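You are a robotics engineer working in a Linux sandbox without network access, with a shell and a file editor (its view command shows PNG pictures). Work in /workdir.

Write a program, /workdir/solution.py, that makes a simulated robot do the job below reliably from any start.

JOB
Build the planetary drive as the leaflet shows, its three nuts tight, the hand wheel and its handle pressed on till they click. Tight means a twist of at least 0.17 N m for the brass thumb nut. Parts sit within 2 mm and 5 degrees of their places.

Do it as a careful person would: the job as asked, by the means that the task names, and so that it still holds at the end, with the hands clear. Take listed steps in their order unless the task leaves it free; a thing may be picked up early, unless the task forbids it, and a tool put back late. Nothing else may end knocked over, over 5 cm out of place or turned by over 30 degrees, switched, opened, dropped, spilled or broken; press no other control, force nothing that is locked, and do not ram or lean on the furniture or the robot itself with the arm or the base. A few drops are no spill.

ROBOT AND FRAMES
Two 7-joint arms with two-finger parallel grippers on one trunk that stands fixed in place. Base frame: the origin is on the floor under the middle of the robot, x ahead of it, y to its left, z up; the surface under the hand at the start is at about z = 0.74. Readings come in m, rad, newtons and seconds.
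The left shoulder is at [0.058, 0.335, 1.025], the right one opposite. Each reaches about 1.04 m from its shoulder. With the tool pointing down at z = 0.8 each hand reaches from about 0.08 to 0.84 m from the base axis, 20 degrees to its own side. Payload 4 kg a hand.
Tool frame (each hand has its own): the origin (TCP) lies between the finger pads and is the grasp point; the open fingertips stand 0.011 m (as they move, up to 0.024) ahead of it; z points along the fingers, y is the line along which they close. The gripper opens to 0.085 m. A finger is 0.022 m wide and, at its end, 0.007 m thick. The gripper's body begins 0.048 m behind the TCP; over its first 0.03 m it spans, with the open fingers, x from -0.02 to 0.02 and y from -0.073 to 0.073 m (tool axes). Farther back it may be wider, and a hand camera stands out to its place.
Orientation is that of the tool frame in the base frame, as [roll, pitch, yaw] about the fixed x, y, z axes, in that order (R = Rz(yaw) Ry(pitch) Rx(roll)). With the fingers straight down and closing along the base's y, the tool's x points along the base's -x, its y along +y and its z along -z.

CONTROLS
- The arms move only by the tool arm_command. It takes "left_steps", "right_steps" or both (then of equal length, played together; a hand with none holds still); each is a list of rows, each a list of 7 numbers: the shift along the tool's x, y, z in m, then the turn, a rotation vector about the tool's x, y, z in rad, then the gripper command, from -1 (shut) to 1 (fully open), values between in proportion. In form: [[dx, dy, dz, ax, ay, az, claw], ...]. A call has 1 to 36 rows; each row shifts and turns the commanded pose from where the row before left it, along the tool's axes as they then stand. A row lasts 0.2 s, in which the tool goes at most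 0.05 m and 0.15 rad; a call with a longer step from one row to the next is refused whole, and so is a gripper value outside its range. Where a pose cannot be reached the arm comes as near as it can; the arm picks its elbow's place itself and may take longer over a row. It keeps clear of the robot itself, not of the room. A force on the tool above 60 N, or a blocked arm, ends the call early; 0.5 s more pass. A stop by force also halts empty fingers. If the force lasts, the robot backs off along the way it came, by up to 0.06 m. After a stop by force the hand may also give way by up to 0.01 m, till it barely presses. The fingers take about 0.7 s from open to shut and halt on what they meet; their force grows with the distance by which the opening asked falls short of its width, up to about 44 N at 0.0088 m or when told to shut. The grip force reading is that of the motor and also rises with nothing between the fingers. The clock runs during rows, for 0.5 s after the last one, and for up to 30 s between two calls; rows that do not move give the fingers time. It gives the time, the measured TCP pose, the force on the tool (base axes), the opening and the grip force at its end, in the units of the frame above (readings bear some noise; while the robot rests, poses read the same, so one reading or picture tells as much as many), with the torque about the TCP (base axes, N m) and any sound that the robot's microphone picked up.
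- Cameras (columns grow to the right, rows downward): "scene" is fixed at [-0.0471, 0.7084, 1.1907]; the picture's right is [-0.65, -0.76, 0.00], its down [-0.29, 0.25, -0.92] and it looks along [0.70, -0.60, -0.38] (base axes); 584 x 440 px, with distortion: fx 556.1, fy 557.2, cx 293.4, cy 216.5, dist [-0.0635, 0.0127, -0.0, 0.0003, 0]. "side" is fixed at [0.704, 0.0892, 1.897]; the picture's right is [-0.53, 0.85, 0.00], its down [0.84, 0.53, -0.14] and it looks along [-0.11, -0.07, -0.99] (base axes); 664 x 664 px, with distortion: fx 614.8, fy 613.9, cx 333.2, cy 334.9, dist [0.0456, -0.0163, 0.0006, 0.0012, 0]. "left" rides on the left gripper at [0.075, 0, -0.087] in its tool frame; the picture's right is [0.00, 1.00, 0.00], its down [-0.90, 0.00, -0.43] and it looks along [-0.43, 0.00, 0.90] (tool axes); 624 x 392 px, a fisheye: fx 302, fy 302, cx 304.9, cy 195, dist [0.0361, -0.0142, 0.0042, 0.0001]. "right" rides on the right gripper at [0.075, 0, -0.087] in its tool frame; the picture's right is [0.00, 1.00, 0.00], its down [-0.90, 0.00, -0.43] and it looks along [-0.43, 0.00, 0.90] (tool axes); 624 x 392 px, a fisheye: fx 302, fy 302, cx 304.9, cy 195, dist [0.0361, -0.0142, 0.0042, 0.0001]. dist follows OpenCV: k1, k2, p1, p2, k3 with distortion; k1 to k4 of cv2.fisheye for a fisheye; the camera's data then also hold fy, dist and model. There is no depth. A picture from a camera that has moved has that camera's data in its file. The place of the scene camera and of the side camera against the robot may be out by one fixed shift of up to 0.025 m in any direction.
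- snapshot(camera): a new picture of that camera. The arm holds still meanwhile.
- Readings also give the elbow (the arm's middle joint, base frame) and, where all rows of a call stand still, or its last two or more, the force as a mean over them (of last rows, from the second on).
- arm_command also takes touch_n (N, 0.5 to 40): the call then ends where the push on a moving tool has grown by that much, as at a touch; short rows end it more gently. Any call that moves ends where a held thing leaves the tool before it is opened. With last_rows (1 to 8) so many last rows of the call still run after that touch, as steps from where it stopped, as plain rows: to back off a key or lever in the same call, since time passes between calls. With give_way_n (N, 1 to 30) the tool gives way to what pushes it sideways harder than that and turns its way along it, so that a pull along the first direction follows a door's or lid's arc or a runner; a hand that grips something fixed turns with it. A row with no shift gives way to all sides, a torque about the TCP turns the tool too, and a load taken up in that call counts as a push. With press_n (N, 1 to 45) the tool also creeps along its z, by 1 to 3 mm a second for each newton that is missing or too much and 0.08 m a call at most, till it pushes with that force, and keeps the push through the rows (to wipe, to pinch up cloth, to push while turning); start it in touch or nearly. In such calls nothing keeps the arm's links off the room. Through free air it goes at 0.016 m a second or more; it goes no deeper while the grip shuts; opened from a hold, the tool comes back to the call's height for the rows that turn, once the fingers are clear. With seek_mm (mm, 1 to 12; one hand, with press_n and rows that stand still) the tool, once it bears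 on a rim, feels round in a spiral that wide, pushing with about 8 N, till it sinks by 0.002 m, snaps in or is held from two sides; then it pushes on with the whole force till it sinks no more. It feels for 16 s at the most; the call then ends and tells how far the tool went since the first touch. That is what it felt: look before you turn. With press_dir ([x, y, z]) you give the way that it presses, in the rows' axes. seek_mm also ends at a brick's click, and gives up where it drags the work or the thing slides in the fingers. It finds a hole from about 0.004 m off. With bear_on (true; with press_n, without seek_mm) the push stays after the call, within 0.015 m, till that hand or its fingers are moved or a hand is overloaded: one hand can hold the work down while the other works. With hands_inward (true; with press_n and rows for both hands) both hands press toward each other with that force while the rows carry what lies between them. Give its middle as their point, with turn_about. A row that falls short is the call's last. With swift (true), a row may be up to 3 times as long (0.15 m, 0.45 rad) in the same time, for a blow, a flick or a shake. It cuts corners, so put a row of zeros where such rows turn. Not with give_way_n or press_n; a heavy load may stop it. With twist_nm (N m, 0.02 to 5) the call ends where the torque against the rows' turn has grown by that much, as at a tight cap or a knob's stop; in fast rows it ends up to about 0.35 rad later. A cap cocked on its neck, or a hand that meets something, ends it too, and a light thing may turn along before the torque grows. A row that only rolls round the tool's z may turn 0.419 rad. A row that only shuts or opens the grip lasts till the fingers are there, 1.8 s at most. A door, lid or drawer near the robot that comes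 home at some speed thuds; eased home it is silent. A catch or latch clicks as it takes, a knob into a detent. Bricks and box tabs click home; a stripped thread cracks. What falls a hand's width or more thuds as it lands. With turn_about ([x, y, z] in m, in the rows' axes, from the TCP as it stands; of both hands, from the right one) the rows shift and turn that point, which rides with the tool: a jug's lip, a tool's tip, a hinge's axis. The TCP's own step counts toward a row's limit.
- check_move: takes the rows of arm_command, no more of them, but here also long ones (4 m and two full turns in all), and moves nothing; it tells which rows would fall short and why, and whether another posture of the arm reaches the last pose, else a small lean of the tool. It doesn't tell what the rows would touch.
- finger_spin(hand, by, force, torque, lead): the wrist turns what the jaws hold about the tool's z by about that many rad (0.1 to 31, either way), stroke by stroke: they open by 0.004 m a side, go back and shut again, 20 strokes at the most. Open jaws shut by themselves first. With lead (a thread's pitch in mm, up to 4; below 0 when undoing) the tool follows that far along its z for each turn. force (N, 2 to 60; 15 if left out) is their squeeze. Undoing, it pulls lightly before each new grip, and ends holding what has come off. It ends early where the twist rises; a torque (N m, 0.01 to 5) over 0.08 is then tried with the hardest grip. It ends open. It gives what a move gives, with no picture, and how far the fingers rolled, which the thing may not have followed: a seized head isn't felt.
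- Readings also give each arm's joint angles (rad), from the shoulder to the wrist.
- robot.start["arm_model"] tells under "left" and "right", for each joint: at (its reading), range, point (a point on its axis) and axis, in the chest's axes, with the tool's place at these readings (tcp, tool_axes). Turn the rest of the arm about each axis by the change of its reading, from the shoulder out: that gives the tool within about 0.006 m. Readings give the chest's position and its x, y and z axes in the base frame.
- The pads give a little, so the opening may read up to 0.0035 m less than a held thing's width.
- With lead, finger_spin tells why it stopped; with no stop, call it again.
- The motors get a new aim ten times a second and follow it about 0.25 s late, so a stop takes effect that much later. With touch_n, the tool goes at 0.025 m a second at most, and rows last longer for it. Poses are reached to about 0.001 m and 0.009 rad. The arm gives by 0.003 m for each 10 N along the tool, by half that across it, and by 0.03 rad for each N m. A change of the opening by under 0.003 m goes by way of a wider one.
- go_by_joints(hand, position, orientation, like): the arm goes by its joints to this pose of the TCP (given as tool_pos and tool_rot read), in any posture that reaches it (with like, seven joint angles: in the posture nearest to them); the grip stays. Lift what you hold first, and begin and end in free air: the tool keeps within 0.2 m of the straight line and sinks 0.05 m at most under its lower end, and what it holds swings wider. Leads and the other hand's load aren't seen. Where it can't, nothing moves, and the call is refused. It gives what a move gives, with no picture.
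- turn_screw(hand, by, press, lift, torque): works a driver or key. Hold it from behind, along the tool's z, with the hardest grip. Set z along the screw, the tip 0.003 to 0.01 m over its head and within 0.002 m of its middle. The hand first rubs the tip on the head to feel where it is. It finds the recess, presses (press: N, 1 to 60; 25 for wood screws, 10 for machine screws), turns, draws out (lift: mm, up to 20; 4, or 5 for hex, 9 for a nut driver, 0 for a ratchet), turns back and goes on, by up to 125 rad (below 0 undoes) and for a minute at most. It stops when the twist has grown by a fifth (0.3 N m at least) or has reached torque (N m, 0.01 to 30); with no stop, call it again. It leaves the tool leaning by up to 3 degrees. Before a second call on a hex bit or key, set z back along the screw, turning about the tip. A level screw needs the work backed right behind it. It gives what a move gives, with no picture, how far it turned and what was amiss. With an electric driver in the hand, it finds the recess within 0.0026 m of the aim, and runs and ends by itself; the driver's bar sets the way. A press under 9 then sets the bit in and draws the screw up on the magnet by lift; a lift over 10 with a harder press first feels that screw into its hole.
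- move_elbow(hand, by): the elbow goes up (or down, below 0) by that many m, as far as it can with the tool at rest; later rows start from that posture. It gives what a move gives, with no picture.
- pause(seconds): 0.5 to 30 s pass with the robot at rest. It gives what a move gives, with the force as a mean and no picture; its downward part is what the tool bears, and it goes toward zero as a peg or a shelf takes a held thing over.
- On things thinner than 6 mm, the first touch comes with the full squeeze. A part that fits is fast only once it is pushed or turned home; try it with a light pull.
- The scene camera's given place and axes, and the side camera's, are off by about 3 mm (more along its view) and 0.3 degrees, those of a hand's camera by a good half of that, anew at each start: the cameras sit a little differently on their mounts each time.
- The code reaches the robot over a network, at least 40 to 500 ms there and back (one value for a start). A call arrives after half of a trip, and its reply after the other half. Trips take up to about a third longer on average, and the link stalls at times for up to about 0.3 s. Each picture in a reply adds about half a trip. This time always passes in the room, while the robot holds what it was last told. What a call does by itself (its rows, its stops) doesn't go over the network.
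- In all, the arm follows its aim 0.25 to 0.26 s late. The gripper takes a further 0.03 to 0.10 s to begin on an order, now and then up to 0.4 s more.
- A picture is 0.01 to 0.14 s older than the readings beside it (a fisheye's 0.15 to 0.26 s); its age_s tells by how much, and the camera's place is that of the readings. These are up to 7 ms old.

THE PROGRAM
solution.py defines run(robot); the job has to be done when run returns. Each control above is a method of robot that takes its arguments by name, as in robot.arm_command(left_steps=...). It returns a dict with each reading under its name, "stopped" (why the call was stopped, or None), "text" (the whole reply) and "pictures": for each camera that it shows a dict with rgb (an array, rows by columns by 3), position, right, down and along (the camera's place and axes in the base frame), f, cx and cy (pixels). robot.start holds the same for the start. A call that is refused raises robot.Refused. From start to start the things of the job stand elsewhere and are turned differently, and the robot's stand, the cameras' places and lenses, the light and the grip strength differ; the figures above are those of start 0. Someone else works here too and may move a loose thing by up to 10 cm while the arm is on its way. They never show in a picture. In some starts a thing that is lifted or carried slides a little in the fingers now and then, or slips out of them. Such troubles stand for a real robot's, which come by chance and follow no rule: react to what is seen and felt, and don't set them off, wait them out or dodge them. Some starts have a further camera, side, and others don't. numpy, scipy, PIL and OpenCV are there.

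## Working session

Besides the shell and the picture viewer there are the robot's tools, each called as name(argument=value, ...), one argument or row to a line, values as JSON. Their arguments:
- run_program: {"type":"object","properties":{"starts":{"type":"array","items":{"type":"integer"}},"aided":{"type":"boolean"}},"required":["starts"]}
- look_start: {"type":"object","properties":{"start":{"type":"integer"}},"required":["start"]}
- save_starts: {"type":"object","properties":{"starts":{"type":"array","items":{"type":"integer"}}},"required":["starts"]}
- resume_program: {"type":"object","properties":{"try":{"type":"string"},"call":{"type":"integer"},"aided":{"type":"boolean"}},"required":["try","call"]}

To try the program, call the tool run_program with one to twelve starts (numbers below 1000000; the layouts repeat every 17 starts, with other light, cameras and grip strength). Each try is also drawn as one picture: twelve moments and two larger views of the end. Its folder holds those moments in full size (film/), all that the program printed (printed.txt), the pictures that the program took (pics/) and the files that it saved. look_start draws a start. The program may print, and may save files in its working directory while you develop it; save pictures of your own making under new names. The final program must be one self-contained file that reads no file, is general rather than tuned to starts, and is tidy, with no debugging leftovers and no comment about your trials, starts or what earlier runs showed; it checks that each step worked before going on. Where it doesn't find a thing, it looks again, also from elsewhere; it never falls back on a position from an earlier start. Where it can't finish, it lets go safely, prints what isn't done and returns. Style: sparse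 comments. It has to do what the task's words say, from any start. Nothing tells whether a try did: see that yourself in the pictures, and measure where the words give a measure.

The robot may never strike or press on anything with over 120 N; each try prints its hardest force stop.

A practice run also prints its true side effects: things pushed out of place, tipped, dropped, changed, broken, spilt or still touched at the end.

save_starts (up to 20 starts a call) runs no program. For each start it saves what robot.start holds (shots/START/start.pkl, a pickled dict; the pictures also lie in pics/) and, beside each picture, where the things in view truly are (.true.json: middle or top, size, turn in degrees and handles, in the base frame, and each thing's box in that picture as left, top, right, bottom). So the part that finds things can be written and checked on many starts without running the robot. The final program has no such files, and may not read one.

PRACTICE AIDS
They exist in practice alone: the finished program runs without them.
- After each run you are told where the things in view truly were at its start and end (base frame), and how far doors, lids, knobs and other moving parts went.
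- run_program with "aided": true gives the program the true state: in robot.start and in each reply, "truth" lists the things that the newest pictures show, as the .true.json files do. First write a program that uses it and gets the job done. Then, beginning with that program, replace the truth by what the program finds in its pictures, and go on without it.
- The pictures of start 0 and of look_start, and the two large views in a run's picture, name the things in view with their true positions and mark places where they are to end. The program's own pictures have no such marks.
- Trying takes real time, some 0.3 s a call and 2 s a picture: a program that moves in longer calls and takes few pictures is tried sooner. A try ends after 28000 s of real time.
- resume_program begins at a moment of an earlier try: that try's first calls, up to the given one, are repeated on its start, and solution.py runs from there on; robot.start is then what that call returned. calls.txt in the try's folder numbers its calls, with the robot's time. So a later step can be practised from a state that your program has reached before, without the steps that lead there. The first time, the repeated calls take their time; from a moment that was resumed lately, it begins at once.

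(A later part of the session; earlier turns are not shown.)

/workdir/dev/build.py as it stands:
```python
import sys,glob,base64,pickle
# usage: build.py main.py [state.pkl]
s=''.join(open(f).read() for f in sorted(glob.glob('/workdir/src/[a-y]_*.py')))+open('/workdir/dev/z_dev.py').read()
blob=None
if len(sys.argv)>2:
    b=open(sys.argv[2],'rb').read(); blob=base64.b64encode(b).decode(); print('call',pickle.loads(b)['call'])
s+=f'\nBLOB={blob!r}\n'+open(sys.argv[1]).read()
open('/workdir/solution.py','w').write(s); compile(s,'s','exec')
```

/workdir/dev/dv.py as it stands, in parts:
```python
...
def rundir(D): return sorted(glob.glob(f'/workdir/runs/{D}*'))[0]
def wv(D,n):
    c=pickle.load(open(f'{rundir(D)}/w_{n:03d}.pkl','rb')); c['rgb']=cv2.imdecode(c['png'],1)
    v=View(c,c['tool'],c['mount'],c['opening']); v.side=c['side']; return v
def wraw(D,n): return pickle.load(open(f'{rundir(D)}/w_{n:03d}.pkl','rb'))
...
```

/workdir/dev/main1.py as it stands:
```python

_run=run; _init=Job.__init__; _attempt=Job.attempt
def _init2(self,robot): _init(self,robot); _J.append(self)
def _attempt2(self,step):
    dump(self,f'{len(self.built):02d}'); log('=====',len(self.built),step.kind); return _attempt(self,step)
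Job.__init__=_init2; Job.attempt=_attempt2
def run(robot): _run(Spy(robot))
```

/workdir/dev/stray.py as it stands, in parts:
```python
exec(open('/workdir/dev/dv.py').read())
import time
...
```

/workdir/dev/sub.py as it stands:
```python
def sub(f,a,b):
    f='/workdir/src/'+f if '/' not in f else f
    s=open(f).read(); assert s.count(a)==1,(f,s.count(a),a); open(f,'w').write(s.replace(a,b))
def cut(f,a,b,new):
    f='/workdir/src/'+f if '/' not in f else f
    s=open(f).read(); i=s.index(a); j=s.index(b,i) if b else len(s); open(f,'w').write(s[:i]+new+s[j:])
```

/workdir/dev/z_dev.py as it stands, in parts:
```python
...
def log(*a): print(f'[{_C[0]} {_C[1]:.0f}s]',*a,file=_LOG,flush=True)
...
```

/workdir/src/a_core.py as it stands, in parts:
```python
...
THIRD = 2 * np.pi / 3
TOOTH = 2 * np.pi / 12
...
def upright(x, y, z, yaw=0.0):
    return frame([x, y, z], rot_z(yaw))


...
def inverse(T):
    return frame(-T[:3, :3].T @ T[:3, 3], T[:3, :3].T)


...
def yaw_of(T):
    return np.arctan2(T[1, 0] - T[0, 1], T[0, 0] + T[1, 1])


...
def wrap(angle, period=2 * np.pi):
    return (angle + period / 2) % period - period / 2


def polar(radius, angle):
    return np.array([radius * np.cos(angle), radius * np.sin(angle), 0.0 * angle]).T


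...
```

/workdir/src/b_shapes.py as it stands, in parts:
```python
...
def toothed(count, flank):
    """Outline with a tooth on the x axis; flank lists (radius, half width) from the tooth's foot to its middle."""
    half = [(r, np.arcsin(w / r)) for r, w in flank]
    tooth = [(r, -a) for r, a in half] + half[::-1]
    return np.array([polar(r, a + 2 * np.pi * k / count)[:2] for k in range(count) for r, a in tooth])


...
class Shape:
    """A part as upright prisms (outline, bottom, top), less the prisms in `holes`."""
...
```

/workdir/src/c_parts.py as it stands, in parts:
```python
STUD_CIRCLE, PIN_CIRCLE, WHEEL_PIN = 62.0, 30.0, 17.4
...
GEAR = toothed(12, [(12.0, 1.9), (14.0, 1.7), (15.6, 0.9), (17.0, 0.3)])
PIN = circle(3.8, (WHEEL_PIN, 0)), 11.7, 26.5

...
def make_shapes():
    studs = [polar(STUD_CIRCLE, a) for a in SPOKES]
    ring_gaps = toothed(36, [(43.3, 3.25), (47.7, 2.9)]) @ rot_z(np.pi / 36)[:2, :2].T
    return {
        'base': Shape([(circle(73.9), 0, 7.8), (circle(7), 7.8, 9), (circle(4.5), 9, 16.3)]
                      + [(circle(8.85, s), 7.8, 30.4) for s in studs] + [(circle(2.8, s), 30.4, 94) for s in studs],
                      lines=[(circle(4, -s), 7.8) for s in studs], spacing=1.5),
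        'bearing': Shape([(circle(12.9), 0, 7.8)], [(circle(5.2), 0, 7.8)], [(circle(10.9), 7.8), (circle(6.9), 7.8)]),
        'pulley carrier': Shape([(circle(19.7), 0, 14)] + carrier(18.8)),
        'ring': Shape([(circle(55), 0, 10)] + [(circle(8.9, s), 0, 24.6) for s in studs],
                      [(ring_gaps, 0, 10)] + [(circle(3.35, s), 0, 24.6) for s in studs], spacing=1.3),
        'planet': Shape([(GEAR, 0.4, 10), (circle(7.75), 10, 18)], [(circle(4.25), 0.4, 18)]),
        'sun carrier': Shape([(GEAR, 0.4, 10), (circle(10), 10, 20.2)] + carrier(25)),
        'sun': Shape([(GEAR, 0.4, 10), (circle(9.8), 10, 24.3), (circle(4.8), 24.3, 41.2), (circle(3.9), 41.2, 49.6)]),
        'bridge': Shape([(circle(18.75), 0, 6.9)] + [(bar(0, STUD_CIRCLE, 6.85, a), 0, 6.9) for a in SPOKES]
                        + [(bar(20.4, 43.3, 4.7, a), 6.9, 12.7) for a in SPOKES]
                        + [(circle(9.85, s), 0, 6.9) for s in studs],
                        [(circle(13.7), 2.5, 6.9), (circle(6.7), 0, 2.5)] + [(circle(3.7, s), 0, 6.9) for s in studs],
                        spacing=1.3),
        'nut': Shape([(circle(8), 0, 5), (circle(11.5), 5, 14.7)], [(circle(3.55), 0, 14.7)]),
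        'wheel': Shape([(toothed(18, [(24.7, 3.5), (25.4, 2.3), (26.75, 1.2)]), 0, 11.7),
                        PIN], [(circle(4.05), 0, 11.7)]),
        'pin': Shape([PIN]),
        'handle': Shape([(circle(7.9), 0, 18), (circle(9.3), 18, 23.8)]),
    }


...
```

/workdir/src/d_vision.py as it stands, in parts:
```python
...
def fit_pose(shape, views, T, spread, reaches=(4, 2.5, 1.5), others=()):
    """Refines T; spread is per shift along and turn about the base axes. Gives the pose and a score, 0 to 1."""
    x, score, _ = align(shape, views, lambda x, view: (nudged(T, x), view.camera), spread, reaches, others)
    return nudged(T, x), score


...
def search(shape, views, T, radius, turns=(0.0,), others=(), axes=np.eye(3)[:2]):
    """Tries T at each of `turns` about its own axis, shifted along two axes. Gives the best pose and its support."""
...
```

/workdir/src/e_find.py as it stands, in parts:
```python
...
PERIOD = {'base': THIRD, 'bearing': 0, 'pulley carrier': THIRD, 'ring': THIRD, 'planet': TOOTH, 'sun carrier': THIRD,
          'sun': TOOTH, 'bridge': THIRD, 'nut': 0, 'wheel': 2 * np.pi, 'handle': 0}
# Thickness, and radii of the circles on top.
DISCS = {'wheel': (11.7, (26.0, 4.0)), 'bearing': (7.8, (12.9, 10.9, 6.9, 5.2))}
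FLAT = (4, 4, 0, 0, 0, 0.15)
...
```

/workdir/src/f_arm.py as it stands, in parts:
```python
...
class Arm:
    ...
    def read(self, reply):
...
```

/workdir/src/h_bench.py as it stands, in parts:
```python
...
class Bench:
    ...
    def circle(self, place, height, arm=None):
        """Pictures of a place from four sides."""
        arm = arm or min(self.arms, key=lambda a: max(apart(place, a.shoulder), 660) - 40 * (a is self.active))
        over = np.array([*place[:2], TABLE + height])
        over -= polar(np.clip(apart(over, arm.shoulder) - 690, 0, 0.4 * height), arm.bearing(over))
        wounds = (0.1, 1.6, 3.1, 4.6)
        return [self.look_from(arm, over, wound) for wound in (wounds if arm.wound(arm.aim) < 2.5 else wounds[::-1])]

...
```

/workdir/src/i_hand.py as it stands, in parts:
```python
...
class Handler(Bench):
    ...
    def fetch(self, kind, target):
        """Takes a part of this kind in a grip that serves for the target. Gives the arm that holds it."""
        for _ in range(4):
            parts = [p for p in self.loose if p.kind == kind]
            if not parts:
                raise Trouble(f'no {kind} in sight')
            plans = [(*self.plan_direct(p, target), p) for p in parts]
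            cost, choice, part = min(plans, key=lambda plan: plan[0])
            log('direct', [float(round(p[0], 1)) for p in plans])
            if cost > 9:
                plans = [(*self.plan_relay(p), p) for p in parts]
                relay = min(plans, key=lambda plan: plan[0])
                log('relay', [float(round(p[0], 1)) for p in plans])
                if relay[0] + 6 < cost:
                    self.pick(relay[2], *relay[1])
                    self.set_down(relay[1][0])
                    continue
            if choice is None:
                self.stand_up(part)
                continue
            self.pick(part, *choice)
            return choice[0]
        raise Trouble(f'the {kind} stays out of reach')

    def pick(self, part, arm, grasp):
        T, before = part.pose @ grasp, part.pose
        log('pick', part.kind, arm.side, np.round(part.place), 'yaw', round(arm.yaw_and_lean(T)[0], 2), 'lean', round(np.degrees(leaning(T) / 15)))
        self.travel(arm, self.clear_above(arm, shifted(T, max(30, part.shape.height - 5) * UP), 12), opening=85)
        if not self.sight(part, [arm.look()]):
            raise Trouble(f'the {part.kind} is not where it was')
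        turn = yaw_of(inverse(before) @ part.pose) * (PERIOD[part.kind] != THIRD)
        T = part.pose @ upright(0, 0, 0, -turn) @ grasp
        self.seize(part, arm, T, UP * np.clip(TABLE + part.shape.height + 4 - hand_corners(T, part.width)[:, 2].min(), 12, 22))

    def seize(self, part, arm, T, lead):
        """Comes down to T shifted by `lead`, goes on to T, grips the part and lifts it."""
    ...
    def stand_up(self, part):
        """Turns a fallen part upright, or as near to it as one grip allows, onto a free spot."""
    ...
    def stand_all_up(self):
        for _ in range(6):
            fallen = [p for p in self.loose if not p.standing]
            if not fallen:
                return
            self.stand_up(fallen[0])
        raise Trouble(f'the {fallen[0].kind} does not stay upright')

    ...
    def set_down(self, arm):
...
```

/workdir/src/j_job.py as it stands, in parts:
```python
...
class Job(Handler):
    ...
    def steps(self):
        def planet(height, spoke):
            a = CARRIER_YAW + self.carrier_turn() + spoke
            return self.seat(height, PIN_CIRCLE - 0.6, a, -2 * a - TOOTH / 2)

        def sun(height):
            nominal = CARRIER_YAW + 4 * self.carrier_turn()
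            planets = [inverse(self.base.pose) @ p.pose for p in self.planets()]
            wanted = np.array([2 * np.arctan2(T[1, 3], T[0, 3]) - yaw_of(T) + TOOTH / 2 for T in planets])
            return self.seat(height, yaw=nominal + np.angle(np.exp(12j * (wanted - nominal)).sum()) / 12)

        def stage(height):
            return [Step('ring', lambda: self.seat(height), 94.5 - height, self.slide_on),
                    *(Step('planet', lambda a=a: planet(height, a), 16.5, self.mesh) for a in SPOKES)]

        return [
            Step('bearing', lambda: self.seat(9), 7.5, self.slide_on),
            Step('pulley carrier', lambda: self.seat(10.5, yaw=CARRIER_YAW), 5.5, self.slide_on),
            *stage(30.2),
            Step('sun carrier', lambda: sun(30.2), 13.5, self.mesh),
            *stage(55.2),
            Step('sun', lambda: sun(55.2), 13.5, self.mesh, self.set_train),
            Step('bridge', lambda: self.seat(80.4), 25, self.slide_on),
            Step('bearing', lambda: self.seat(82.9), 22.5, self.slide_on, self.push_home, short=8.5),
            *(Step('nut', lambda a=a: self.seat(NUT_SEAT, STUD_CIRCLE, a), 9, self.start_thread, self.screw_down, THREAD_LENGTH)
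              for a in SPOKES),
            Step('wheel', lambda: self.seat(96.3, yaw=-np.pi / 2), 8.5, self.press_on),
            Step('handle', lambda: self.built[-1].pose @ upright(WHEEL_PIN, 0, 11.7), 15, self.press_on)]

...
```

View /tmp/a.png

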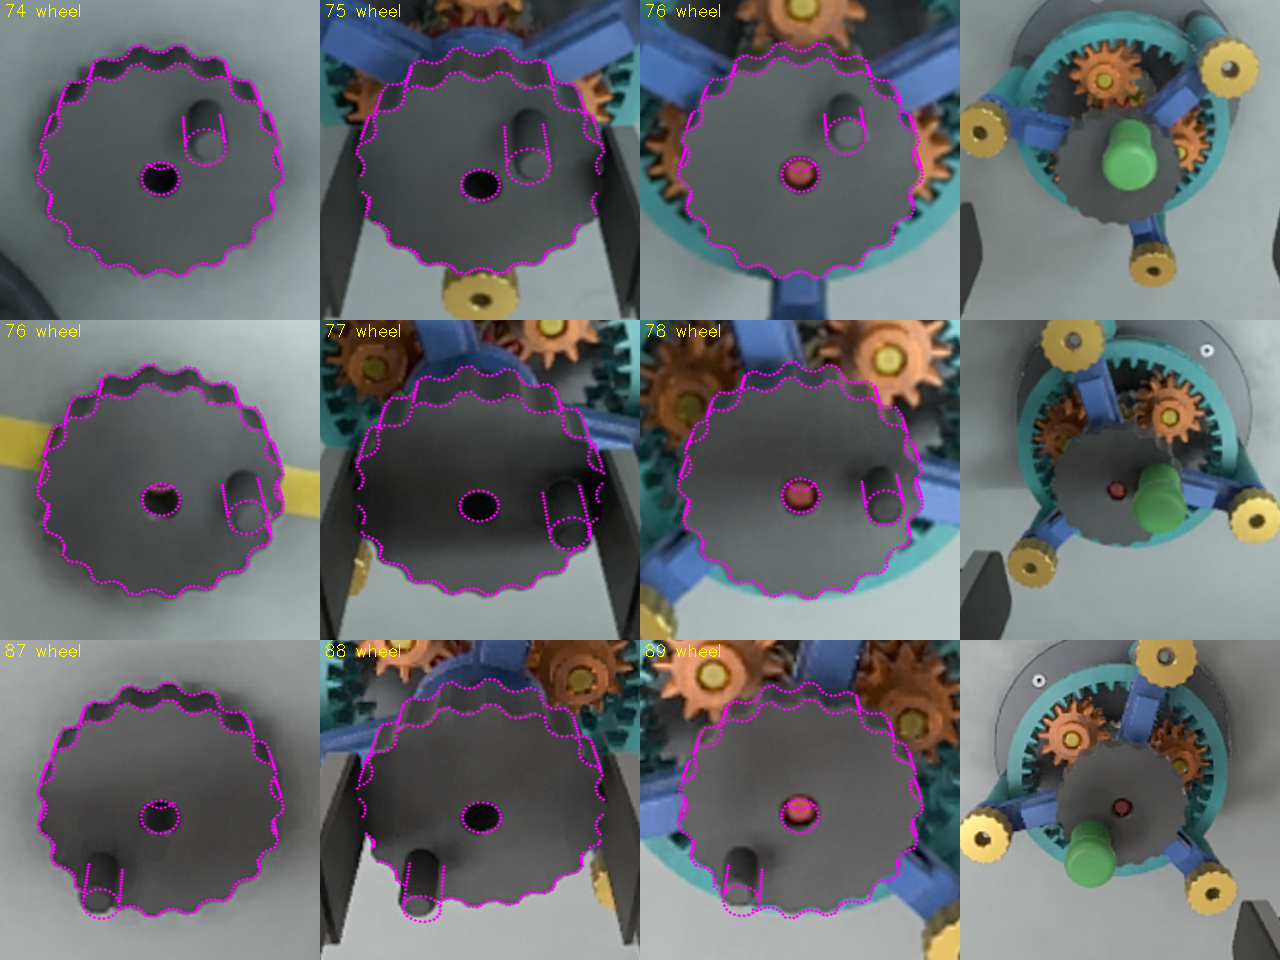

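```bash
cd /workdir; cat > /tmp/w2.py <<'E'
exec(open('/workdir/dev/dv.py').read())
import re
S=[]
for s in range(102,108):
    D=f'028_start{s}'
    L=open(rundir(D)+'/log.txt').read()
    L=L[L.index('===== 17'):]
    ns=[int(n) for n in re.findall(r'\(look (\d+)',L)]
    n_seen,n_hold,n_built,n_last=ns[-6],ns[-5],ns[-4],ns[-1]
    c=wraw(D,n_hold); W0=[p for k,p in c['parts'] if k=='wheel'][0]
    P=wraw(D,n_last)['parts']; W=[p for k,p in P if k=='wheel'][0]; B=[p for k,p in P if k=='base'][0]
    print(s,'final yaw',np.degrees(wrap(yaw_of(inverse(B)@W)+np.pi/2,THIRD)).round(1))
    S+=[(wv(D,n_seen),W0,'table'),(wv(D,n_built),W,'built')]
def mk(th=11.7,R=26.75,pr=3.8,pc=17.4,pt=26.5,ang=0,bore=4.05):
    return Shape([(toothed(18, [(R-2.05, 3.5), (R-1.35, 2.3), (R, 1.2)]), 0, th),(circle(pr,polar(pc,ang)),th,pt)], [(circle(bore), 0, th)])
def ev(**k):
    sh=mk(**k); sc=[]; dz=[]
    for v,T,w in S:
        P,s=fit_pose(sh,[v],T,(1,1,0 if w=='table' else 1,0,0,0.05)); sc.append(s); 
        if w=='built': dz.append(P[2,3]-T[2,3])
    return np.round(np.mean(sc[::2]),3),np.round(np.mean(sc[1::2]),3),np.round(np.mean(dz),2)
print(ev())
for k,vals in dict(th=(11.2,12.2,12.7),R=(26.5,27,27.25),pr=(3.3,3.55,4.0),pc=(17,17.8,18.2),pt=(25,25.7,27.3),ang=(-.04,.04),bore=(3.8,4.3)).items():
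    print(k,[(v,*map(float,ev(**{k:v}))) for v in vals])
E
python /tmp/w2.py
```

```text
102 final yaw -0.2
103 final yaw 0.6
104 final yaw 0.3
105 final yaw 0.3
106 final yaw 0.5
107 final yaw -0.3
(np.float64(0.455), np.float64(0.462), np.float64(1.13))
th [(11.2, 0.423, 0.458, 1.63), (12.2, 0.478, 0.464, 0.7), (12.7, 0.483, 0.466, 0.31)]
R [(26.5, 0.383, 0.456, 2.16), (27, 0.515, 0.467, 0.17), (27.25, 0.492, 0.461, -0.83)]
pr [(3.3, 0.469, 0.476, 1.22), (3.55, 0.462, 0.471, 1.19), (4.0, 0.451, 0.455, 1.14)]
pc [(17, 0.454, 0.464, 1.19), (17.8, 0.455, 0.462, 1.18), (18.2, 0.461, 0.463, 1.17)]
pt [(25, 0.454, 0.466, 1.19), (25.7, 0.455, 0.466, 1.2), (27.3, 0.453, 0.459, 1.19)]
ang [(-0.04, 0.473, 0.474, 1.13), (0.04, 0.452, 0.458, 1.2)]
bore [(3.8, 0.448, 0.459, 1.22), (4.3, 0.45, 0.468, 1.11)]
```

```bash
cd /workdir; python - <<'E'
exec(open('/workdir/dev/dv.py').read())
for n in (82,83):
    c=wraw('028_start107',n); print([np.degrees(yaw_of(p)).round() for k,p in c['parts'] if k=='wheel'])
from sub import *
sub('c_parts.py',"PIN = circle(3.8, (WHEEL_PIN, 0)), 11.7, 26.5","PIN = circle(3.6, (WHEEL_PIN, 0)), 12, 26.2")
sub('c_parts.py',"""Shape([(toothed(18, [(24.7, 3.5), (25.4, 2.3), (26.75, 1.2)]), 0, 11.7),
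                        PIN], [(circle(4.05), 0, 11.7)]),""","""Shape([(toothed(18, [(25.0, 3.5), (25.7, 2.3), (27.0, 1.2)]), 0, 12), PIN], [(circle(4.1), 0, 12)]),""")
sub('e_find.py',"'wheel': (11.7, (26.0, 4.0))","'wheel': (12.0, (26.2, 4.0))")
sub('j_job.py',"upright(WHEEL_PIN, 0, 11.7)","upright(WHEEL_PIN, 0, 12)")
sub('i_hand.py',"""        for _ in range(4):
            parts =""","""        for _ in range(6):
            parts =""")
sub('i_hand.py',"""                    self.pick(relay[2], *relay[1])
                    self.set_down(relay[1][0])
                    continue
            if choice is None:
                self.stand_up(part)
                continue
            self.pick(part, *choice)
            return choice[0]
""","""                    if self.pick(relay[2], *relay[1]):
                        self.set_down(relay[1][0])
                    continue
            if choice is None:
                self.stand_up(part)
            elif self.pick(part, *choice):
                return choice[0]
""")
sub('i_hand.py',"""    def pick(self, part, arm, grasp):
""","""    def pick(self, part, arm, grasp):
        \"\"\"False where a close look shows the part turned so far that the grip has to be planned anew.\"\"\"
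""")
sub('i_hand.py',"""        T = part.pose @ upright(0, 0, 0, -turn) @ grasp
""","""        if abs(turn) > TOOTH:
            return False
        T = part.pose @ upright(0, 0, 0, -turn) @ grasp
""")
sub('i_hand.py',"""[:, 2].min(), 12, 22))
""","""[:, 2].min(), 12, 22))
        return True
""")
E
grep -n "turns = np.arange(0, period" src/e_find.py; python dev/build.py dev/main1.py
```

```text
[np.float64(-51.0)]
[np.float64(-59.0)]
64:    turns = np.arange(0, period, 5 / shape.radius if period > 1 else 0.13) if period and any_turn else (0.0,)
235:    turns = np.arange(0, period, 0.13) if period == TOOTH else (0.0,)
```

```bash
cd /workdir; python - <<'E'
import sys; sys.path.insert(0,'dev')
from sub import *
sub('i_hand.py',"""        turn = yaw_of(inverse(before) @ part.pose) * (PERIOD[part.kind] != THIRD)
        if abs(turn) > TOOTH:
            return False
        T = part.pose @ upright(0, 0, 0, -turn) @ grasp
""","""        turn = yaw_of(inverse(before) @ part.pose)
        if PERIOD[part.kind] > TOOTH and abs(turn) > 0.1:
            return False
        T = part.pose @ upright(0, 0, 0, -turn * (PERIOD[part.kind] == TOOTH)) @ grasp
""")
E
python dev/build.py dev/main1.py
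cat > dev/rep.py <<'E'
import sys,glob,re
for d in sorted(glob.glob(f'/workdir/runs/{sys.argv[1]}*')):
    L=open(d+'/log.txt').read().split('\n'); step=''
    print('---',d.split('/')[-1],L[-2][:14])
    for l in L:
        if '=====' in l: step=l.split('=====')[1].strip()
        m=re.search(r'built .*\[(.*)\] yaw (\S+) score (\S+)',l)
        bad=m and (float(m[3])<0.42 or max(abs(float(x)) for x in m[1].split())>1.5)
        if bad or re.search('TROUBLE|Traceback|Error|stand up|set down|traced|sought|thud|crack|blocked|force on the tool above|out of reach',l): print('  ',step,'|',l[:170])
    print('   tight',re.findall(r'tight at (\S+)','\n'.join(L)),'lowers',sum('lowered' in l for l in L))
E
python dev/rep.py 028
```

```text
--- 028_start102 [606 1066s]   
   5 planet | [141 205s]   built planet [-1.63 -0.83 -0.09] yaw 6.6 score 0.64
   16 nut | [503 863s] set down at [505.  40. 740.] needed -30 limit 58 wound 3.8
   tight ['0.44', '0.46', '0.47'] lowers 23
--- 028_start103 [543 1031s]   
   16 nut | [429 799s] set down at [455.   0. 740.] needed -30 limit 58 wound 3.8
   tight ['0.36', '0.27', '0.28'] lowers 20
--- 028_start104 [604 1012s]   
   9 planet | [192 261s] set down at [505.  40. 740.] needed -18 limit 58 wound 3.2
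   10 planet | [219 293s] set down at [505.  40. 740.] needed -24 limit 58 wound 2.7
   16 nut | [502 812s] set down at [505.  40. 740.] needed -30 limit 58 wound 3.8
   17 wheel | [589 993s]   built wheel [0.74 0.22 1.9 ] yaw 2.0 score 0.48
   tight ['0.58', '0.53', '0.53'] lowers 20
--- 028_start105 [604 1031s]   
   3 planet | [100 154s] TROUBLE the planet does not mesh
   3 planet | [102 155s] set down at [455.   0. 740.] needed 0 limit 58 wound 3.3
   12 bridge | [310 431s] TROUBLE the left hand was stopped: stopped in row 2 (left hand): the held thing left the tool; the commanded pose is now the measured one
   12 bridge | [328 464s]   traced bridge score 0.53 at [879.1 281.5 741. ] tilt 1
   13 bearing | [356 507s]   sought [ 0.08  1.09 -2.07] rot [-0.3 -1.4  0.2] F [ 0.  -0.8  0.2] w 25.3
   13 bearing | [360 511s]   built bearing [-0.26 -0.34  1.53] yaw 0.0 score 0.81
   tight ['0.31', '0.31', '0.33'] lowers 26
--- 028_start106 [593 973s]   b
   3 planet | [96 146s] TROUBLE the planet is not where it was
   3 planet | [113 177s]   traced planet score 0.61 at [543.7 -46.7 740.1] tilt 1
   17 wheel | [576 950s]   built wheel [ 0.62 -1.11  0.89] yaw 2.2 score 0.37
   tight ['0.14', '0.07', '0.07'] lowers 20
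--- 028_start107 [598 1197s]   
   3 planet | [87 161s] TROUBLE the planet is not where it was
   3 planet | [104 196s]   traced planet score 0.60 at [588.5 204.2 739.9] tilt 1
   11 sun | [280 488s]   built sun [-0.41 -1.53 -0.75] yaw 0.3 score 0.56
   17 wheel | [546 1114s] TROUBLE the wheel cannot be brought to its place in this grip
   17 wheel | [548 1115s] set down at [455.   0. 740.] needed 0 limit 58 wound 4.9
   tight ['0.17', '0.10', '0.10'] lowers 20
```

run_program(
  starts=[108,109,110,111,112,113],
)

```text
start 108: the program ran to its end; ended at 186 s after 116 calls; force stops 0; side effects: none; picture: runs/029_start108/film.png
truly, at the start (base frame, m): ball bearing middle [0.429, -0.006, 0.744], turned -155.0 degrees; ball bearing middle [0.944, -0.108, 0.744], turned 54.0 degrees; pulley carrier middle [0.432, 0.336, 0.758], turned 92.0 degrees; sun carrier middle [0.707, -0.299, 0.761], turned 160.0 degrees; ring gear middle [0.384, 0.134, 0.752], turned -74.0 degrees; planet gear middle [0.663, -0.035, 0.749], turned -77.0 degrees; planet gear middle [0.585, -0.231, 0.749], turned 159.0 degrees; planet gear middle [0.615, -0.338, 0.749], turned -117.0 degrees; ring gear middle [0.659, 0.286, 0.752], turned 82.0 degrees; planet gear middle [0.55, -0.105, 0.749], turned 135.0 degrees; planet gear middle [0.713, -0.145, 0.749], turned 104.0 degrees; planet gear middle [0.712, -0.2, 0.749], turned -89.0 degrees; sun gear middle [0.742, -0.057, 0.765], turned -51.0 degrees; bearing bridge middle [0.773, 0.505, 0.746], turned -50.0 degrees; brass thumb nut middle [0.38, -0.084, 0.747], turned 89.0 degrees; brass thumb nut middle [0.785, 0.009, 0.747], turned 134.0 degrees
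truly, at the end (base frame, m): ball bearing middle [0.615, 0.14, 0.753], turned -125.0 degrees; ball bearing middle [0.944, -0.108, 0.744], turned 54.0 degrees; pulley carrier middle [0.619, 0.134, 0.769], turned 30.0 degrees; sun carrier middle [0.707, -0.299, 0.761], turned 160.0 degrees; ring gear middle [0.623, 0.141, 0.783], turned -90.0 degrees; planet gear middle [0.663, -0.035, 0.749], turned -77.0 degrees; planet gear middle [0.585, -0.231, 0.749], turned 159.0 degrees; planet gear middle [0.615, -0.338, 0.749], turned -117.0 degrees; ring gear middle [0.659, 0.286, 0.752], turned 82.0 degrees; planet gear middle [0.55, -0.105, 0.749], turned 135.0 degrees; planet gear middle [0.713, -0.145, 0.749], turned 104.0 degrees; planet gear middle [0.712, -0.2, 0.749], turned -89.0 degrees; sun gear middle [0.742, -0.057, 0.765], turned -51.0 degrees; bearing bridge middle [0.773, 0.505, 0.746], turned -50.0 degrees; brass thumb nut middle [0.38, -0.084, 0.747], turned 89.0 degrees; brass thumb nut middle [0.785, 0.009, 0.747], turned 134.0 degrees
planet: the left hand was stopped: None
planet: the left hand was stopped: None
planet: the left hand was stopped: None
planet: the left hand was stopped: None
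planet: the left hand was stopped: None
planet: the left hand was stopped: None
planet: the left hand was stopped: None
planet: the left hand was stopped: None
Stopped: the planet could not be fitted. Not done: planet, planet, planet, sun carrier, ring, planet, planet, planet, sun, bridge, bearing, nut, nut, nut, wheel, handle.

start 109: the program ran to its end; ended at 958 s after 577 calls; force stops 0; side effects: none; picture: runs/029_start109/film.png
truly, at the start (base frame, m): ball bearing middle [0.586, -0.053, 0.744], turned 90.0 degrees; ball bearing middle [0.931, -0.174, 0.744], turned 14.0 degrees; pulley carrier middle [0.614, 0.471, 0.758], turned -165.0 degrees; sun carrier middle [0.482, 0.052, 0.761], turned 18.0 degrees; ring gear middle [0.529, 0.228, 0.752], turned 128.0 degrees; planet gear middle [0.725, 0.121, 0.749], turned 170.0 degrees; planet gear middle [0.673, -0.066, 0.749], turned 172.0 degrees; planet gear middle [0.601, -0.181, 0.749], turned -67.0 degrees; ring gear middle [0.701, 0.292, 0.752], turned -91.0 degrees; planet gear middle [0.532, -0.153, 0.749], turned 7.0 degrees; planet gear middle [0.853, -0.344, 0.749], turned 31.0 degrees; planet gear middle [0.673, -0.004, 0.749], turned 15.0 degrees; sun gear middle [0.549, -0.314, 0.765], turned 66.0 degrees; bearing bridge middle [0.797, 0.449, 0.746], turned 159.0 degrees; brass thumb nut middle [0.72, 0.069, 0.747], turned -115.0 degrees; brass thumb nut middle [0.74, 0.02, 0.747], turned -170.0 degrees
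truly, at the end (base frame, m): ball bearing middle [0.615, 0.091, 0.753], turned 89.0 degrees; ball bearing middle [0.616, 0.09, 0.827], turned -15.0 degrees; pulley carrier middle [0.619, 0.097, 0.769], turned 150.0 degrees; sun carrier middle [0.619, 0.083, 0.791], turned 29.0 degrees; ring gear middle [0.611, 0.083, 0.808], turned 150.0 degrees; planet gear middle [0.63, 0.064, 0.779], turned 137.0 degrees; planet gear middle [0.631, 0.115, 0.804], turned -161.0 degrees; planet gear middle [0.586, 0.091, 0.804], turned -100.0 degrees; ring gear middle [0.623, 0.091, 0.783], turned -90.0 degrees; planet gear middle [0.585, 0.09, 0.779], turned -45.0 degrees; planet gear middle [0.629, 0.064, 0.804], turned 49.0 degrees; planet gear middle [0.63, 0.116, 0.779], turned 17.0 degrees; sun gear middle [0.615, 0.09, 0.82], turned 53.0 degrees; bearing bridge middle [0.608, 0.077, 0.827], turned 150.0 degrees; brass thumb nut middle [0.677, 0.09, 0.835], turned -134.0 degrees; brass thumb nut middle [0.584, 0.144, 0.835], turned 172.0 degrees
pulley carrier: the pulley carrier is not where it was
The drive is built.

start 110: the program ran to its end; ended at 1081 s after 598 calls; force stops 0; side effects: none; picture: runs/029_start110/film.png
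truly, at the start (base frame, m): ball bearing middle [0.584, -0.332, 0.744], turned 16.0 degrees; ball bearing middle [0.574, -0.069, 0.744], turned -28.0 degrees; pulley carrier middle [0.61, 0.496, 0.758], turned 173.0 degrees; sun carrier middle [0.795, 0.051, 0.761], turned 167.0 degrees; ring gear middle [0.586, 0.323, 0.752], turned 22.0 degrees; planet gear middle [0.764, -0.144, 0.749], turned 136.0 degrees; planet gear middle [0.46, -0.035, 0.749], turned -169.0 degrees; planet gear middle [0.915, -0.234, 0.749], turned 58.0 degrees; ring gear middle [0.771, 0.356, 0.752], turned 73.0 degrees; planet gear middle [0.425, -0.183, 0.749], turned 59.0 degrees; planet gear middle [0.848, 0.235, 0.749], turned -159.0 degrees; planet gear middle [0.771, -0.041, 0.749], turned 120.0 degrees; sun gear middle [0.659, -0.284, 0.765], turned 158.0 degrees; bearing bridge middle [0.84, 0.52, 0.746], turned -172.0 degrees; brass thumb nut middle [0.453, -0.118, 0.747], turned -3.0 degrees; brass thumb nut middle [0.564, 0.07, 0.747], turned 153.0 degrees
truly, at the end (base frame, m): ball bearing middle [0.666, 0.14, 0.827], turned 109.0 degrees; ball bearing middle [0.665, 0.14, 0.753], turned -42.0 degrees; pulley carrier middle [0.669, 0.147, 0.769], turned 152.0 degrees; sun carrier middle [0.669, 0.147, 0.791], turned 151.0 degrees; ring gear middle [0.661, 0.148, 0.783], turned 30.0 degrees; planet gear middle [0.681, 0.115, 0.779], turned -136.0 degrees; planet gear middle [0.68, 0.167, 0.779], turned 163.0 degrees; planet gear middle [0.681, 0.115, 0.804], turned 103.0 degrees; ring gear middle [0.661, 0.148, 0.808], turned 30.0 degrees; planet gear middle [0.635, 0.14, 0.779], turned 14.0 degrees; planet gear middle [0.635, 0.14, 0.804], turned -166.0 degrees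; planet gear middle [0.68, 0.167, 0.804], turned -166.0 degrees; sun gear middle [0.665, 0.14, 0.82], turned -146.0 degrees; bearing bridge middle [0.658, 0.127, 0.827], turned 150.0 degrees; brass thumb nut middle [0.727, 0.14, 0.835], turned -18.0 degrees; brass thumb nut middle [0.634, 0.194, 0.835], turned 136.0 degrees
The drive is built.

start 111: the program ran to its end; ended at 988 s after 578 calls; force stops 0; side effects: none; picture: runs/029_start111/film.png
truly, at the start (base frame, m): ball bearing middle [0.769, -0.14, 0.744], turned -74.0 degrees; ball bearing middle [0.603, -0.252, 0.744], turned -77.0 degrees; pulley carrier middle [0.502, 0.489, 0.758], turned -51.0 degrees; sun carrier middle [0.638, -0.062, 0.761], turned -41.0 degrees; ring gear middle [0.419, 0.228, 0.752], turned 32.0 degrees; planet gear middle [0.478, 0.08, 0.749], turned -120.0 degrees; planet gear middle [0.673, -0.382, 0.749], turned -69.0 degrees; planet gear middle [0.573, -0.157, 0.749], turned -18.0 degrees; ring gear middle [0.691, 0.295, 0.752], turned 105.0 degrees; planet gear middle [0.751, -0.079, 0.749], turned 53.0 degrees; planet gear middle [0.76, -0.015, 0.749], turned 103.0 degrees; planet gear middle [0.721, -0.204, 0.749], turned -152.0 degrees; sun gear middle [0.516, -0.015, 0.765], turned -86.0 degrees; bearing bridge middle [0.755, 0.492, 0.746], turned -68.0 degrees; brass thumb nut middle [0.663, -0.167, 0.747], turned 4.0 degrees; brass thumb nut middle [0.422, 0.065, 0.747], turned -10.0 degrees
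truly, at the end (base frame, m): ball bearing middle [0.615, 0.09, 0.827], turned -74.0 degrees; ball bearing middle [0.615, 0.09, 0.753], turned -78.0 degrees; pulley carrier middle [0.607, 0.09, 0.769], turned -91.0 degrees; sun carrier middle [0.607, 0.09, 0.791], turned -90.0 degrees; ring gear middle [0.611, 0.097, 0.783], turned 30.0 degrees; planet gear middle [0.63, 0.115, 0.779], turned -138.0 degrees; planet gear middle [0.63, 0.064, 0.779], turned 15.0 degrees; planet gear middle [0.585, 0.09, 0.779], turned -45.0 degrees; ring gear middle [0.611, 0.083, 0.808], turned 150.0 degrees; planet gear middle [0.585, 0.09, 0.804], turned 15.0 degrees; planet gear middle [0.63, 0.064, 0.804], turned 135.0 degrees; planet gear middle [0.63, 0.116, 0.804], turned -105.0 degrees; sun gear middle [0.615, 0.09, 0.82], turned -118.0 degrees; bearing bridge middle [0.631, 0.09, 0.827], turned -90.0 degrees; brass thumb nut middle [0.584, 0.144, 0.835], turned 45.0 degrees; brass thumb nut middle [0.677, 0.09, 0.835], turned -30.0 degrees
pulley carrier: the pulley carrier is not where it was
The drive is built.

start 112: the program ran to its end; ended at 1053 s after 651 calls; force stops 0; side effects: none; picture: runs/029_start112/film.png
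truly, at the start (base frame, m): ball bearing middle [0.522, -0.008, 0.744], turned 99.0 degrees; ball bearing middle [0.576, -0.297, 0.744], turned 95.0 degrees; pulley carrier middle [0.552, 0.234, 0.758], turned 75.0 degrees; sun carrier middle [0.654, -0.096, 0.761], turned 1.0 degrees; ring gear middle [0.463, 0.407, 0.752], turned -93.0 degrees; planet gear middle [0.467, -0.048, 0.749], turned -79.0 degrees; planet gear middle [0.763, -0.03, 0.749], turned 37.0 degrees; planet gear middle [0.971, -0.217, 0.749], turned -173.0 degrees; ring gear middle [0.73, 0.248, 0.752], turned 153.0 degrees; planet gear middle [0.458, 0.013, 0.749], turned -170.0 degrees; planet gear middle [0.465, 0.146, 0.749], turned 20.0 degrees; planet gear middle [0.534, -0.133, 0.749], turned 62.0 degrees; sun gear middle [0.606, -0.222, 0.765], turned 38.0 degrees; bearing bridge middle [0.722, 0.466, 0.746], turned -3.0 degrees; brass thumb nut middle [0.737, -0.343, 0.747], turned -1.0 degrees; brass thumb nut middle [0.663, -0.181, 0.747], turned 144.0 degrees
truly, at the end (base frame, m): ball bearing middle [0.615, 0.09, 0.827], turned 105.0 degrees; ball bearing middle [0.615, 0.09, 0.753], turned 95.0 degrees; pulley carrier middle [0.619, 0.084, 0.769], turned 30.0 degrees; sun carrier middle [0.619, 0.084, 0.791], turned 31.0 degrees; ring gear middle [0.623, 0.09, 0.783], turned -90.0 degrees; planet gear middle [0.586, 0.09, 0.779], turned -106.0 degrees; planet gear middle [0.585, 0.09, 0.804], turned 164.0 degrees; planet gear middle [0.63, 0.065, 0.804], turned -135.0 degrees; ring gear middle [0.611, 0.083, 0.808], turned 150.0 degrees; planet gear middle [0.63, 0.064, 0.779], turned 162.0 degrees; planet gear middle [0.63, 0.117, 0.779], turned 14.0 degrees; planet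 gear middle [0.63, 0.117, 0.804], turned 44.0 degrees; sun gear middle [0.615, 0.09, 0.82], turned 4.0 degrees; bearing bridge middle [0.607, 0.104, 0.827], turned 30.0 degrees; brass thumb nut middle [0.584, 0.144, 0.835], turned 19.0 degrees; brass thumb nut middle [0.677, 0.09, 0.835], turned 130.0 degrees
nut: the nut is not where it was
The drive is built.

start 113: the program ran to its end; ended at 1180 s after 634 calls; force stops 0; side effects: none; picture: runs/029_start113/film.png
truly, at the start (base frame, m): ball bearing middle [0.616, -0.226, 0.744], turned 104.0 degrees; ball bearing middle [0.567, 0.016, 0.744], turned -140.0 degrees; pulley carrier middle [0.422, 0.417, 0.758], turned 163.0 degrees; sun carrier middle [0.77, -0.294, 0.761], turned -103.0 degrees; ring gear middle [0.397, 0.12, 0.752], turned 20.0 degrees; planet gear middle [0.545, -0.163, 0.749], turned 176.0 degrees; planet gear middle [0.605, -0.372, 0.749], turned -54.0 degrees; planet gear middle [0.53, -0.256, 0.749], turned 164.0 degrees; ring gear middle [0.678, 0.29, 0.752], turned 161.0 degrees; planet gear middle [0.74, 0.078, 0.749], turned 60.0 degrees; planet gear middle [0.457, -0.22, 0.749], turned -76.0 degrees; planet gear middle [0.425, -0.016, 0.749], turned -86.0 degrees; sun gear middle [0.722, -0.17, 0.765], turned -115.0 degrees; bearing bridge middle [0.583, 0.488, 0.746], turned 175.0 degrees; brass thumb nut middle [0.521, -0.036, 0.747], turned 175.0 degrees; brass thumb nut middle [0.787, -0.208, 0.747], turned 45.0 degrees
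truly, at the end (base frame, m): ball bearing middle [0.615, 0.09, 0.753], turned 105.0 degrees; ball bearing middle [0.616, 0.09, 0.827], turned -136.0 degrees; pulley carrier middle [0.619, 0.097, 0.769], turned 149.0 degrees; sun carrier middle [0.608, 0.09, 0.791], turned -91.0 degrees; ring gear middle [0.611, 0.097, 0.783], turned 30.0 degrees; planet gear middle [0.631, 0.116, 0.779], turned 167.0 degrees; planet gear middle [0.63, 0.064, 0.804], turned -46.0 degrees; planet gear middle [0.585, 0.09, 0.804], turned 105.0 degrees; ring gear middle [0.611, 0.082, 0.808], turned 150.0 degrees; planet gear middle [0.631, 0.116, 0.804], turned 46.0 degrees; planet gear middle [0.585, 0.09, 0.779], turned -104.0 degrees; planet gear middle [0.63, 0.064, 0.779], turned -104.0 degrees; sun gear middle [0.616, 0.09, 0.82], turned -89.0 degrees; bearing bridge middle [0.608, 0.076, 0.827], turned 150.0 degrees; brass thumb nut middle [0.677, 0.09, 0.835], turned 158.0 degrees; brass thumb nut middle [0.584, 0.036, 0.835], turned 26.0 degrees
ring: the left hand was stopped: stopped in row 8 (left hand): the held thing left the tool; the commanded pose is now the measured one
bearing: the bearing is not where it was
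handle: the right hand was stopped: stopped in row 13 (right hand): the held thing left the tool; the commanded pose is now the measured one
The drive is built.
```

```bash
cd /workdir; python dev/rep.py 029 | cut -c1-200 | grep -v "^   3 planet.*hand was stopped: None" | head -70; sed -n '/===== 2/,$p' runs/029_start108/log.txt | cut -c1-420 | head -40; tail -32 runs/029_start108/calls.txt | head -14 | cut -c1-250
```

```text
--- 029_start108 
   3 planet | [96 157s]    ! arm_command ['left hand out of reach, approached as far as the arm can: row 1 (row 1: joint 1 at its end (1 is at the shoulder); short by 0.018 m and 0.0 r
   3 planet | [97 158s]    ! arm_command ['left hand out of reach, approached as far as the arm can: row 1 (row 1: joint 1 at its end (1 is at the shoulder); short by 0.009 m and 0.0 r
   3 planet | [98 159s]    ! arm_command ['left hand out of reach, approached as far as the arm can: row 2 (row 2: joint 1 at its end (1 is at the shoulder); short by 0.002 m and 0.052
   3 planet | [99 161s]    ! arm_command ['left hand out of reach, approached as far as the arm can: row 5 (row 5: joint 1 at its end (1 is at the shoulder); short by 0.002 m and 0.122
   3 planet | [100 162s]    ! arm_command ['left hand out of reach, approached as far as the arm can: row 4 (row 4: joint 1 at its end (1 is at the shoulder); short by 0.003 m and 0.08
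   3 planet | [103 165s]    ! arm_command ['left hand out of reach, approached as far as the arm can: row 1 (row 1: joint 1 at its end (1 is at the shoulder); short by 0.002 m and 0.14
   3 planet | [106 168s]    ! arm_command ['left hand out of reach, approached as far as the arm can: row 4 (row 4: joint 1 at its end (1 is at the shoulder); short by 0.002 m and 0.14
   3 planet | [115 184s]    ! arm_command ['left hand out of reach, approached as far as the arm can: row 1 (row 1: joint 1 at its end (1 is at the shoulder); short by 0.023 m and 0.12
   3 planet | [115 184s] Traceback (most recent call last):
   tight [] lowers 3
--- 029_start109 [575 953s]   b
   1 pulley carrier | [55 99s] TROUBLE the pulley carrier is not where it was
   1 pulley carrier | [72 129s]   traced pulley carrier score 0.41 at [633.5 400.8 739.8] tilt 0
   13 bearing | [303 420s] set down at [455. 100. 740.] needed -36 limit 58 wound 4.0
   tight ['0.12', '0.05', '0.07'] lowers 22
--- 029_start110 [597 1077s]   
   8 planet | [188 285s] set down at [505. 140. 740.] needed -12 limit 58 wound 4.5
   9 planet | [220 328s] set down at [505. 140. 740.] needed -18 limit 58 wound 3.0
   10 planet | [249 369s] set down at [505. 140. 740.] needed -30 limit 58 wound 4.5
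   12 bridge | [304 454s] set down at [465. 180. 740.] needed -18 limit 58 wound 2.4
   tight ['0.38', '0.30', '0.31'] lowers 19
--- 029_start111 [576 983s]   b
   1 pulley carrier | [55 94s] TROUBLE the pulley carrier is not where it was
   1 pulley carrier | [72 125s]   traced pulley carrier score 0.48 at [416.7 513.8 740.1] tilt 0
   18 handle | [550 949s] set down at [455.  80. 740.] needed -18 limit 58 wound 4.0
   tight ['0.09', '0.04', '0.09'] lowers 19
--- 029_start112 [650 1048s]   
   10 planet | [250 337s] set down at [455. 100. 740.] needed -36 limit 58 wound 4.0
   15 nut | [434 641s] TROUBLE the nut is not where it was
   15 nut | [453 672s]   traced nut score 0.59 at [ 826.9 -201.4  740.7] tilt 2
   tight ['0.26', '0.26', '0.25'] lowers 22
--- 029_start113 [632 1174s]   
   7 ring | [170 284s] TROUBLE the left hand was stopped: stopped in row 8 (left hand): the held thing left the tool; the commanded pose is now the measured one
   7 ring | [187 318s]   traced ring score 0.63 at [670.7 262.7 740.1] tilt 0
   13 bearing | [316 513s] TROUBLE the bearing is not where it was
   18 handle | [571 1070s] TROUBLE the right hand was stopped: stopped in row 13 (right hand): the held thing left the tool; the commanded pose is now the measured one
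   18 handle | [588 1100s]   traced handle score 0.47 at [630.2 -70.1 746.9] tilt 83
   18 handle | [589 1100s] stand up handle right [630. -70. 747.] tilt 83 wound 3.1 lean 12 width 19
   18 handle | [597 1112s] set down at [455.  80. 740.] needed -71 limit 58 wound 4.5
   18 handle | [617 1152s]   traced handle score 0.58 at [452.5  84.2 740.3] tilt 0
   tight ['0.20', '0.13', '0.11'] lowers 24
[78 132s] ===== 2 ring
[78 132s] direct [2.2, 2.5]
[78 132s] pick ring left [376. 132. 740.] yaw 2.9 lean 0
[80 135s]    (look 24 left) [ 3.1 -1.   1.9  2.   1.1  1.  -1.5]
[80 135s]   seen ring [-0.2 -0.4  0. ] score 0.61 colour 1.00
[84 140s]   gripped 17.0 err [-0.2  1.1 -1.2] F [-0.5 -0.1  0. ]
[87 144s]    (look 25 left) [ 3.  -1.2  1.8  1.3  1.1  1.5 -0.6]
[87 144s]   hold fixed [ 0.1 -0.   0. ] [ 0.  0. -0.] 0.60; moved [ 0.1 -0.   0. ] [ 0.  0. -0.] 0.60; free [ 0.2  0.2 -0.5] [ 0.  -0.2 -0. ] 0.69;
[90 147s]   over seat: yaw 2.62 lean 0 miss 0.42 [-0.31 -0.12 66.34] rot [-0.   0.1  0. ] F [-1.7 -0.5 -0.4] w 17.0
[91 150s]   lowered [-0.05  0.22  0.56] rot [ 0.1 -0.   0. ] F [0.7 0.2 3.3] w 17.0
[95 155s]    (look 26 left) [ 3.  -1.1  1.8  1.3  1.1  1.5 -0.6]
[95 155s]   built ring [-0.02  0.86  0.39] yaw -0.1 score 0.67
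[95 155s]   carrier by 0.2 to -0.4 score 0.64
[95 155s] STATE 03 call 95
[95 155s] ===== 3 planet
[95 155s] direct [0.4, 0.3, 5.6, 5.6, 2.8, 5.7]
[95 155s] pick planet left [ 550. -105.  740.] yaw 2.62 lean 0
[96 157s]    ! arm_command ['left hand out of reach, approached as far as the arm can: row 1 (row 1: joint 1 at its end (1 is at the shoulder); short by 0.018 m and 0.0 rad)']
[96 157s] TROUBLE the left hand was stopped: None
[97 158s]    ! arm_command ['left hand out of reach, approached as far as the arm can: row 1 (row 1: joint 1 at its end (1 is at the shoulder); short by 0.009 m and 0.0 rad)']
[97 158s] TROUBLE the left hand was stopped: None
[98 159s]    ! arm_command ['left hand out of reach, approached as far as the arm can: row 2 (row 2: joint 1 at its end (1 is at the shoulder); short by 0.002 m and 0.052 rad)']
[98 159s] TROUBLE the left hand was stopped: None
[99 161s]    ! arm_command ['left hand out of reach, approached as far as the arm can: row 5 (row 5: joint 1 at its end (1 is at the shoulder); short by 0.002 m and 0.122 rad)']
[99 161s] TROUBLE the left hand was stopped: None
[100 162s]    ! arm_command ['left hand out of reach, approached as far as the arm can: row 4 (row 4: joint 1 at its end (1 is at the shoulder); short by 0.003 m and 0.087 rad)']
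[100 162s] TROUBLE the left hand was stopped: None
[102 164s]    (look 27 left) [ 3.1 -1.2  1.5  1.2  1.3  1.7 -2.1]
[103 165s]    ! arm_command ['left hand out of reach, approached as far as the arm can: row 1 (row 1: joint 1 at its end (1 is at the shoulder); short by 0.002 m and 0.14 rad)']
[103 165s] TROUBLE the left hand was stopped: None
[105 166s]    (look 28 left) [ 3.1 -1.2  1.6  1.2  1.2  1.7 -2.1]
[106 168s]    ! arm_command ['left hand out of reach, approached as far as the arm can: row 4 (row 4: joint 1 at its end (1 is at the shoulder); short by 0.002 m and 0.14 rad)']
[106 168s] TROUBLE the left hand was stopped: None
[108 170s]    (look 29 left) [ 3.1 -1.2  1.7  1.2  1.1  1.6 -2.1]
[110 173s]    (look 30 left) [ 3.1 -1.2  1.6  1.2  1.2  1.7 -0.6]
[112 177s]    (look 31 left) [ 3.1 -1.2  1.5  1.2  1.3  1.7  0.9]
[114 181s]    (look 32 left) [ 3.1 -1.2  1.6  1.2  1.3  1.7  2.4]
[114 181s]   carrier by -0.2 to -0.5 score 0.65
[114 181s]   seen planet [-0.1  0.1  0. ] score 0.63 colour 1.00
[114 181s]   seen nut [-0.2  0.1  0. ] score 0.71 colour 0.99
85 140.5 s arm_command
86 143.6 s arm_command
87 143.7 s snapshot
88 144.9 s arm_command
89 145.7 s arm_command
90 146.6 s arm_command
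91 150.2 s arm_command
92 151.2 s arm_command
93 152.8 s arm_command
94 154.9 s arm_command
95 155.0 s snapshot
96 157.1 s arm_command
97 157.9 s arm_command
98 159.0 s arm_command
```

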